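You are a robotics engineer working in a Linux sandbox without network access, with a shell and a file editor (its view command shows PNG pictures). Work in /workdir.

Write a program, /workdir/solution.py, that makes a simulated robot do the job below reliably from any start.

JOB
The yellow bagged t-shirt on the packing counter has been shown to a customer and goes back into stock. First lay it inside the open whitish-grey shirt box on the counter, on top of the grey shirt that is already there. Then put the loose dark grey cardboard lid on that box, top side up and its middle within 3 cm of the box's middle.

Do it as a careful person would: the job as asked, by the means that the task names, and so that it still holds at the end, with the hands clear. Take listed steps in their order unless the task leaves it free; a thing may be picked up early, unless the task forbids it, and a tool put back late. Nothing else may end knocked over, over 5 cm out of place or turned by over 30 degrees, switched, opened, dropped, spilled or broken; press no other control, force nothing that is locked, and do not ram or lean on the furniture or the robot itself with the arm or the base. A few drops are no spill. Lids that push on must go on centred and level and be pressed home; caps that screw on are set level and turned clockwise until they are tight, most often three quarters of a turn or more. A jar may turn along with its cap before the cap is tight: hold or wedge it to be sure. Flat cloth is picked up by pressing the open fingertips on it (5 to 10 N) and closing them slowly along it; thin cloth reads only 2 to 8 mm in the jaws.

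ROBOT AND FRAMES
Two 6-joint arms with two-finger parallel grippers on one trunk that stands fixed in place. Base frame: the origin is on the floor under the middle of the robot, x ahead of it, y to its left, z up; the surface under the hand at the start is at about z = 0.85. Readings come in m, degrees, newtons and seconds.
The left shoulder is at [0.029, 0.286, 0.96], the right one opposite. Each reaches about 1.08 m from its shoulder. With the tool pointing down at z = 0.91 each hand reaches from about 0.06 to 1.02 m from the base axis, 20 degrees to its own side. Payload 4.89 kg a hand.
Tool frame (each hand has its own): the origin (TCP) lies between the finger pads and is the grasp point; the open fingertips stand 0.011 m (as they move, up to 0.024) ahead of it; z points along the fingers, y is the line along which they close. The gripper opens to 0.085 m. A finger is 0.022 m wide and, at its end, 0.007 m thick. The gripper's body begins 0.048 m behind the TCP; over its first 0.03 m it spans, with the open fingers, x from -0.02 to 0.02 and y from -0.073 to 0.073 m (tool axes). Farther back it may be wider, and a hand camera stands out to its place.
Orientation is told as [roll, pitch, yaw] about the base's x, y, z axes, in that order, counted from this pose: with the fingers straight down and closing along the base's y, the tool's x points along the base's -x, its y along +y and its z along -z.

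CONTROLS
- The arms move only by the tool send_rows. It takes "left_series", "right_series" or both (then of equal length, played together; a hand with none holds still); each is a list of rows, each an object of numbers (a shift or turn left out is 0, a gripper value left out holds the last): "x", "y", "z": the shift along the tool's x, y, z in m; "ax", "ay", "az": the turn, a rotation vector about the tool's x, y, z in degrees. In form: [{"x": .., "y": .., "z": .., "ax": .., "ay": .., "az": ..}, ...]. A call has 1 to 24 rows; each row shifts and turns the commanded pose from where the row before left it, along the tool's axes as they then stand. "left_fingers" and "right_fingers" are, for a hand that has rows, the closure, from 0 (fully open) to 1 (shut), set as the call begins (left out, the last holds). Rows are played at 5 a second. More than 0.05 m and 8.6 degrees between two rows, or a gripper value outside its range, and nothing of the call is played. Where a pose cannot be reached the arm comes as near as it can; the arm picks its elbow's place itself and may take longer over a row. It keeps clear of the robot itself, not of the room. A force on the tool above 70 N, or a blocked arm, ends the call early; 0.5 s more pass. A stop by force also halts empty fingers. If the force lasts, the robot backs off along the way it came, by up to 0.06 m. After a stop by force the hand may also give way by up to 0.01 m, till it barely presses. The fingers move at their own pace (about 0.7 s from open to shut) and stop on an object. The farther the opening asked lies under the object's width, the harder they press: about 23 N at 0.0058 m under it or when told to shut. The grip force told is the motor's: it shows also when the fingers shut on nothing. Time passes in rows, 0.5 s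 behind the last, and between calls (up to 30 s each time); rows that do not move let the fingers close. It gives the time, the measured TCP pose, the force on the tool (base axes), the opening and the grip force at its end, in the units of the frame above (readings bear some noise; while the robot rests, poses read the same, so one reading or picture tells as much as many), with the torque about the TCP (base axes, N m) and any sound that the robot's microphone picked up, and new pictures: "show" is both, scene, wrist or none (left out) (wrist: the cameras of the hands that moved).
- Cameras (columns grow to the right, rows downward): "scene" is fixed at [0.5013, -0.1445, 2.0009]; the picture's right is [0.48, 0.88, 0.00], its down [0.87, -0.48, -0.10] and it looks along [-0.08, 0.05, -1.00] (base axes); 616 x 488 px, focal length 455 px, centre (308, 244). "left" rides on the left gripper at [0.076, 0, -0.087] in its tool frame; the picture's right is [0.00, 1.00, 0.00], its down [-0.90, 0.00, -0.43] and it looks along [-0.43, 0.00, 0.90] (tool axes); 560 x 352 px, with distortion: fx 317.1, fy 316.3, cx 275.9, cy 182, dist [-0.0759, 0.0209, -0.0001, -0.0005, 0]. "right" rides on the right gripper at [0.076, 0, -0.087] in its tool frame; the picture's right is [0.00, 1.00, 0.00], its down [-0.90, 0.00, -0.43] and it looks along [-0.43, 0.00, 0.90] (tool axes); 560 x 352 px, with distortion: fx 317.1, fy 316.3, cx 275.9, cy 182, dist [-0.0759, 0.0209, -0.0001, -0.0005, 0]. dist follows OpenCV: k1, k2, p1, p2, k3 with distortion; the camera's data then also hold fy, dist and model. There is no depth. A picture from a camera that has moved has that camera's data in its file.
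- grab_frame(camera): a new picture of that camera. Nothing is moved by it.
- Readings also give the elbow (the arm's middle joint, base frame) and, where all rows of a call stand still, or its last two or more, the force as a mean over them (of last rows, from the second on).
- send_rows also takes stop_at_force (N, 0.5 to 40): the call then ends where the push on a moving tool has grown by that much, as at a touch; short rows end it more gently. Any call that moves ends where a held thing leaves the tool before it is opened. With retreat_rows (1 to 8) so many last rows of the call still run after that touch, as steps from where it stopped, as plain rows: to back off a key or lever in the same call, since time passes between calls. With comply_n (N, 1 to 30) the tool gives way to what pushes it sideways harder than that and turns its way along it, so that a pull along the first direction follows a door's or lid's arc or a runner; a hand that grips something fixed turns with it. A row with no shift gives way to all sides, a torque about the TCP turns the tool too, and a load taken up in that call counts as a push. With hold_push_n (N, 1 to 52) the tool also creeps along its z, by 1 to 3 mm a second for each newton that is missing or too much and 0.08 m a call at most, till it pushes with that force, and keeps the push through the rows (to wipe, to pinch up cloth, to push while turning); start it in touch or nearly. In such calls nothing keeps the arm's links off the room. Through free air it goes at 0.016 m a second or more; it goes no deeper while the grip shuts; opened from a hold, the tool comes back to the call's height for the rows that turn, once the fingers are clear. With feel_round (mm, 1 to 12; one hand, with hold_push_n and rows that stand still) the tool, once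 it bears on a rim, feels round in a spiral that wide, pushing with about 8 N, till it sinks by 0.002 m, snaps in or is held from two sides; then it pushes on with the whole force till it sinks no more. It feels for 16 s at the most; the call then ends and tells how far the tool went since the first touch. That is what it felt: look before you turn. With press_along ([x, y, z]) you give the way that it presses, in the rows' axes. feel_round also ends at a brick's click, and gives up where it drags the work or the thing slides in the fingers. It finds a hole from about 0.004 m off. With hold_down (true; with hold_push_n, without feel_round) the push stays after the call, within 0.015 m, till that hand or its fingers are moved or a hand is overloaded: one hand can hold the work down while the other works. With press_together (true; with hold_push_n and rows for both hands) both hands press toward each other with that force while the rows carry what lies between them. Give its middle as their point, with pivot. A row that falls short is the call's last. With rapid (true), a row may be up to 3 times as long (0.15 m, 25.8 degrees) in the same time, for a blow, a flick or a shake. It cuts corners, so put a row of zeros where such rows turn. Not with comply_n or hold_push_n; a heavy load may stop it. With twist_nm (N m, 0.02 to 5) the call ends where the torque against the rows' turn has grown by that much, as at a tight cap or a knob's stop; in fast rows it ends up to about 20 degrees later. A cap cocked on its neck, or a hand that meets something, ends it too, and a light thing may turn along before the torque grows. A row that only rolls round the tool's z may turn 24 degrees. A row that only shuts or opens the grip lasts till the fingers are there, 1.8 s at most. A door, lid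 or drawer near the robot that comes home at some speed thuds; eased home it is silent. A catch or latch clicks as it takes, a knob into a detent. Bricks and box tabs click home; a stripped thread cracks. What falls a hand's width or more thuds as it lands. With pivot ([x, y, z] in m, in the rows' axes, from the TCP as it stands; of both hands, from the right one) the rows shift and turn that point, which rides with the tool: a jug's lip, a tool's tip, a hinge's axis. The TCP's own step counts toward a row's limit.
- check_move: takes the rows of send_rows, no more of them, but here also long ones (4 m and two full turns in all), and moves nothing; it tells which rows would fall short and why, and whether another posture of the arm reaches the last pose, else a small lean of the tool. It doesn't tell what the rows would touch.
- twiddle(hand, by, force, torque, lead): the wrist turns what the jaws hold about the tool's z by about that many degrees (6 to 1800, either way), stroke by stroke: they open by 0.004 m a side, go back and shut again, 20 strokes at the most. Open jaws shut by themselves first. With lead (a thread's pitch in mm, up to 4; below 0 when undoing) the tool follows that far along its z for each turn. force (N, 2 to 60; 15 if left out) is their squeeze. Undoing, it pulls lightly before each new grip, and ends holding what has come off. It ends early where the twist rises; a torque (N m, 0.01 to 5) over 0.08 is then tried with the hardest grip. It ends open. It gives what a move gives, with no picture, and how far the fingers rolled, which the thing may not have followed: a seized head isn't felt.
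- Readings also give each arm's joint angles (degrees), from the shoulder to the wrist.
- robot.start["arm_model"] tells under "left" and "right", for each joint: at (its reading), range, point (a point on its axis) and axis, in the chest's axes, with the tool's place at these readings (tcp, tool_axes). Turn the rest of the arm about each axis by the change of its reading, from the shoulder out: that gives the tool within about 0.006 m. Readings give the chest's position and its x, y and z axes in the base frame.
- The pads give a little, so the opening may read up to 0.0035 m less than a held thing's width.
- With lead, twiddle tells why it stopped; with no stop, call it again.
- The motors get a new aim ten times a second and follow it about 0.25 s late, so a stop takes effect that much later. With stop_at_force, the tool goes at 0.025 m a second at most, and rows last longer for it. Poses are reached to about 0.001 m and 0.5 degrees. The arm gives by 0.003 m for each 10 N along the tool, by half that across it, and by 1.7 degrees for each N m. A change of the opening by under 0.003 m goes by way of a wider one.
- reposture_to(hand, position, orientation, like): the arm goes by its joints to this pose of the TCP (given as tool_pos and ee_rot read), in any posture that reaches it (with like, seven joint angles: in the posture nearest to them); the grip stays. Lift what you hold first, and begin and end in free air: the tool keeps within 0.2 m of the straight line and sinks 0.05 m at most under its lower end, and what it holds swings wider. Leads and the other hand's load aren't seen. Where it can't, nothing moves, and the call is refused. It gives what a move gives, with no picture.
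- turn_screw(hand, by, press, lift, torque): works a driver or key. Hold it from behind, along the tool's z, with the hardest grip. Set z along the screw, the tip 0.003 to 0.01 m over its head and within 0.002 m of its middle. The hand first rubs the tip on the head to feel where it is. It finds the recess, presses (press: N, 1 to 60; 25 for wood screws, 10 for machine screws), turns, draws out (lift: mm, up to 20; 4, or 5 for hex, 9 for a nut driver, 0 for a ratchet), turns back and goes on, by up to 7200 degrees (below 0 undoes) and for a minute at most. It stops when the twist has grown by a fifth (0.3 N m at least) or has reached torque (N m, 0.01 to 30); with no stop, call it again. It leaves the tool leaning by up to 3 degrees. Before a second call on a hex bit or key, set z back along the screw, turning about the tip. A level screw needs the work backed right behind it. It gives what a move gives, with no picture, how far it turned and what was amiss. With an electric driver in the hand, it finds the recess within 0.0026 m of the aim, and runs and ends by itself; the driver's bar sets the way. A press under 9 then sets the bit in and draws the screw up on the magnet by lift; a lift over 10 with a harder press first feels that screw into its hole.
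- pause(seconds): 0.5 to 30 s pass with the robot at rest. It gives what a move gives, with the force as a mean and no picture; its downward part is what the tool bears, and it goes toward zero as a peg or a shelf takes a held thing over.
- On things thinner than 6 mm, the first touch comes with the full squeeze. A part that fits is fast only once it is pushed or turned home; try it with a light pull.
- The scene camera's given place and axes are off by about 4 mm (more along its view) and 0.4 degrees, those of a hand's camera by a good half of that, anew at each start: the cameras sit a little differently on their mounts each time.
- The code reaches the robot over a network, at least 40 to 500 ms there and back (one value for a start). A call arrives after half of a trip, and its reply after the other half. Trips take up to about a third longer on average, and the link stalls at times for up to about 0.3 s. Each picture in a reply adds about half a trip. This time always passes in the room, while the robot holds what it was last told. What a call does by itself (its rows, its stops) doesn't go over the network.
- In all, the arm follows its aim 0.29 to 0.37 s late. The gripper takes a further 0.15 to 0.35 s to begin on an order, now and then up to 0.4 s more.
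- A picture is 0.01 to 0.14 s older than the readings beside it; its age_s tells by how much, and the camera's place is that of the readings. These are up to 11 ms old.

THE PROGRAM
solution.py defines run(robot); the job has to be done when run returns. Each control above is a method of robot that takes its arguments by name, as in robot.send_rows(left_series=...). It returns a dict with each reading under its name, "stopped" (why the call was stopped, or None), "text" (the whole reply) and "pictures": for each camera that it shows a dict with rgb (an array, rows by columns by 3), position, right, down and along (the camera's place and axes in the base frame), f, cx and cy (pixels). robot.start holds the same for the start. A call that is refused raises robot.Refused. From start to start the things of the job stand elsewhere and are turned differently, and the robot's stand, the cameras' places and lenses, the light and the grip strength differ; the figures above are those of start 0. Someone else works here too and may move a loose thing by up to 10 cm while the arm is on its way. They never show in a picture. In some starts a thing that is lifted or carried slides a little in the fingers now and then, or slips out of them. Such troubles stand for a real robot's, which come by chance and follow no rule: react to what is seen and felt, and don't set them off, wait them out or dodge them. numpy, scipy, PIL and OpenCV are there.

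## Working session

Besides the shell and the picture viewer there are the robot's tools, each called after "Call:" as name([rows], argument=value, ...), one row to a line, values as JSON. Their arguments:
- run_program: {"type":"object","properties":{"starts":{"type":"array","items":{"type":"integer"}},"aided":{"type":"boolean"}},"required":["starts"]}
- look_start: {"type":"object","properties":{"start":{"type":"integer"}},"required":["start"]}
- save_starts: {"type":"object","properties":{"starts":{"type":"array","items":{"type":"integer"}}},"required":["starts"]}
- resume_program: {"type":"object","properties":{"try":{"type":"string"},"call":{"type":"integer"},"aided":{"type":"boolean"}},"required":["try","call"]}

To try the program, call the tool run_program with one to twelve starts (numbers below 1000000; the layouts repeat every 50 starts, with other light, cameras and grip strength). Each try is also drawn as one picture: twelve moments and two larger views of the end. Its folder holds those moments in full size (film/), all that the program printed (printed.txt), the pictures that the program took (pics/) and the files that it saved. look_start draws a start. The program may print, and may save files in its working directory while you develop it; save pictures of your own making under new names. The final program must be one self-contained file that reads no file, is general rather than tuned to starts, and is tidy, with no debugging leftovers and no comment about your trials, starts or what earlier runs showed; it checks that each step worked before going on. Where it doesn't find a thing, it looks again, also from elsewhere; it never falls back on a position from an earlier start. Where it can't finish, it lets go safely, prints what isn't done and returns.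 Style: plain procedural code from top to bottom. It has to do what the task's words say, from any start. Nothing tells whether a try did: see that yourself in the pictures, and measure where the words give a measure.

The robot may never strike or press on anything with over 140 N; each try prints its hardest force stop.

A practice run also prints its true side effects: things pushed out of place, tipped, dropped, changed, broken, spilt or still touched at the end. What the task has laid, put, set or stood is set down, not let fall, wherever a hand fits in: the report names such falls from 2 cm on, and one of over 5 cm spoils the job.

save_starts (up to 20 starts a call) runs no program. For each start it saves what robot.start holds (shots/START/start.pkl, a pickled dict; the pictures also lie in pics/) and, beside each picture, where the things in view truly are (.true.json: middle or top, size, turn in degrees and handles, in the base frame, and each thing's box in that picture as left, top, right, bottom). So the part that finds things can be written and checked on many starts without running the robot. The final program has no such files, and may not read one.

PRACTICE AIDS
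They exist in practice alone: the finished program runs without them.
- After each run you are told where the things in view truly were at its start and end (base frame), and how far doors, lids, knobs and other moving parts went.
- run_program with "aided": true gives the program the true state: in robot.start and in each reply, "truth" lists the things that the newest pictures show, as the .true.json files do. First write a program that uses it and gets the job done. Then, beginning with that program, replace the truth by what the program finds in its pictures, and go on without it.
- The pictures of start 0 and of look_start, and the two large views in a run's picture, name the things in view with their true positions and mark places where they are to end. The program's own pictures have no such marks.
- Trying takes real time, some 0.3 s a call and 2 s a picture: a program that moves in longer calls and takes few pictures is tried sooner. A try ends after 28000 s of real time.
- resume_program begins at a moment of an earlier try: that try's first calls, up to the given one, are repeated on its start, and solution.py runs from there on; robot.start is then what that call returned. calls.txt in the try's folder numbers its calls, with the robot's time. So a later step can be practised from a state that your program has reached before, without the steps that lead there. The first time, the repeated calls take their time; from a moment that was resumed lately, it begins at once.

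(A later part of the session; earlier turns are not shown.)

View /tmp/m.png

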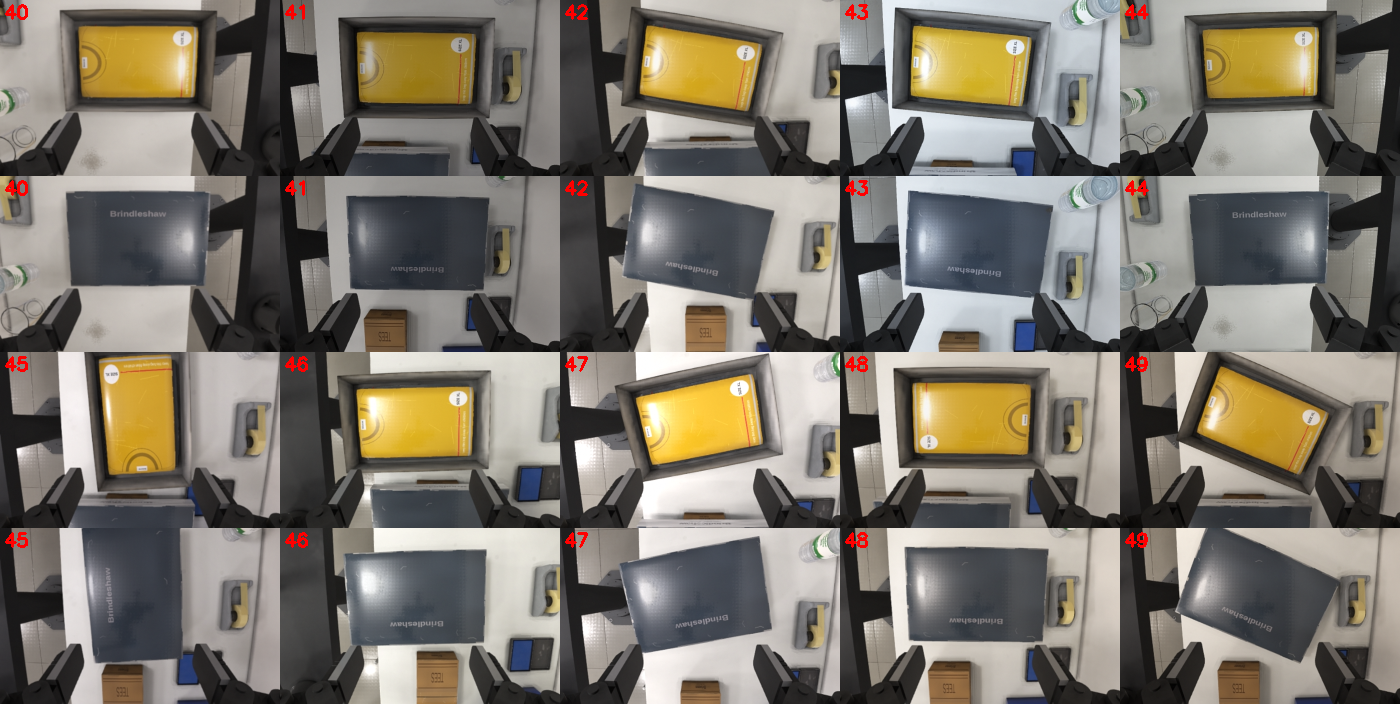

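```bash
cd /workdir && for s in 44 45 48 41; do echo -n "$s: "; awk '{c=($4=="grab_frame")?"P":"m"; if(c==p)n++; else {if(p)printf "%s%d ",p,n; p=c;n=1}} END{print p n}' runs/034_start$s/calls.txt | sed 's/m[123] P1 //g'; done
```

```text
44: m3 P2 m5 P1 m9 P3 m13 P3 m31 P1 m4 P3 m10 P3 m25 P1 m1
45: m3 P2 m3 P2 m5 P1 m9 P3 m11 P3 m30 P1 m5 P3 m9 P3 m25 P1 m1
48: m8 P1 m9 P3 m11 P3 m28 P1 m4 P3 m9 P3 m23 P1 m1
41: m9 P3 m11 P3 m29 P1 m8 P3 m9 P3 m23 P1 m1
```

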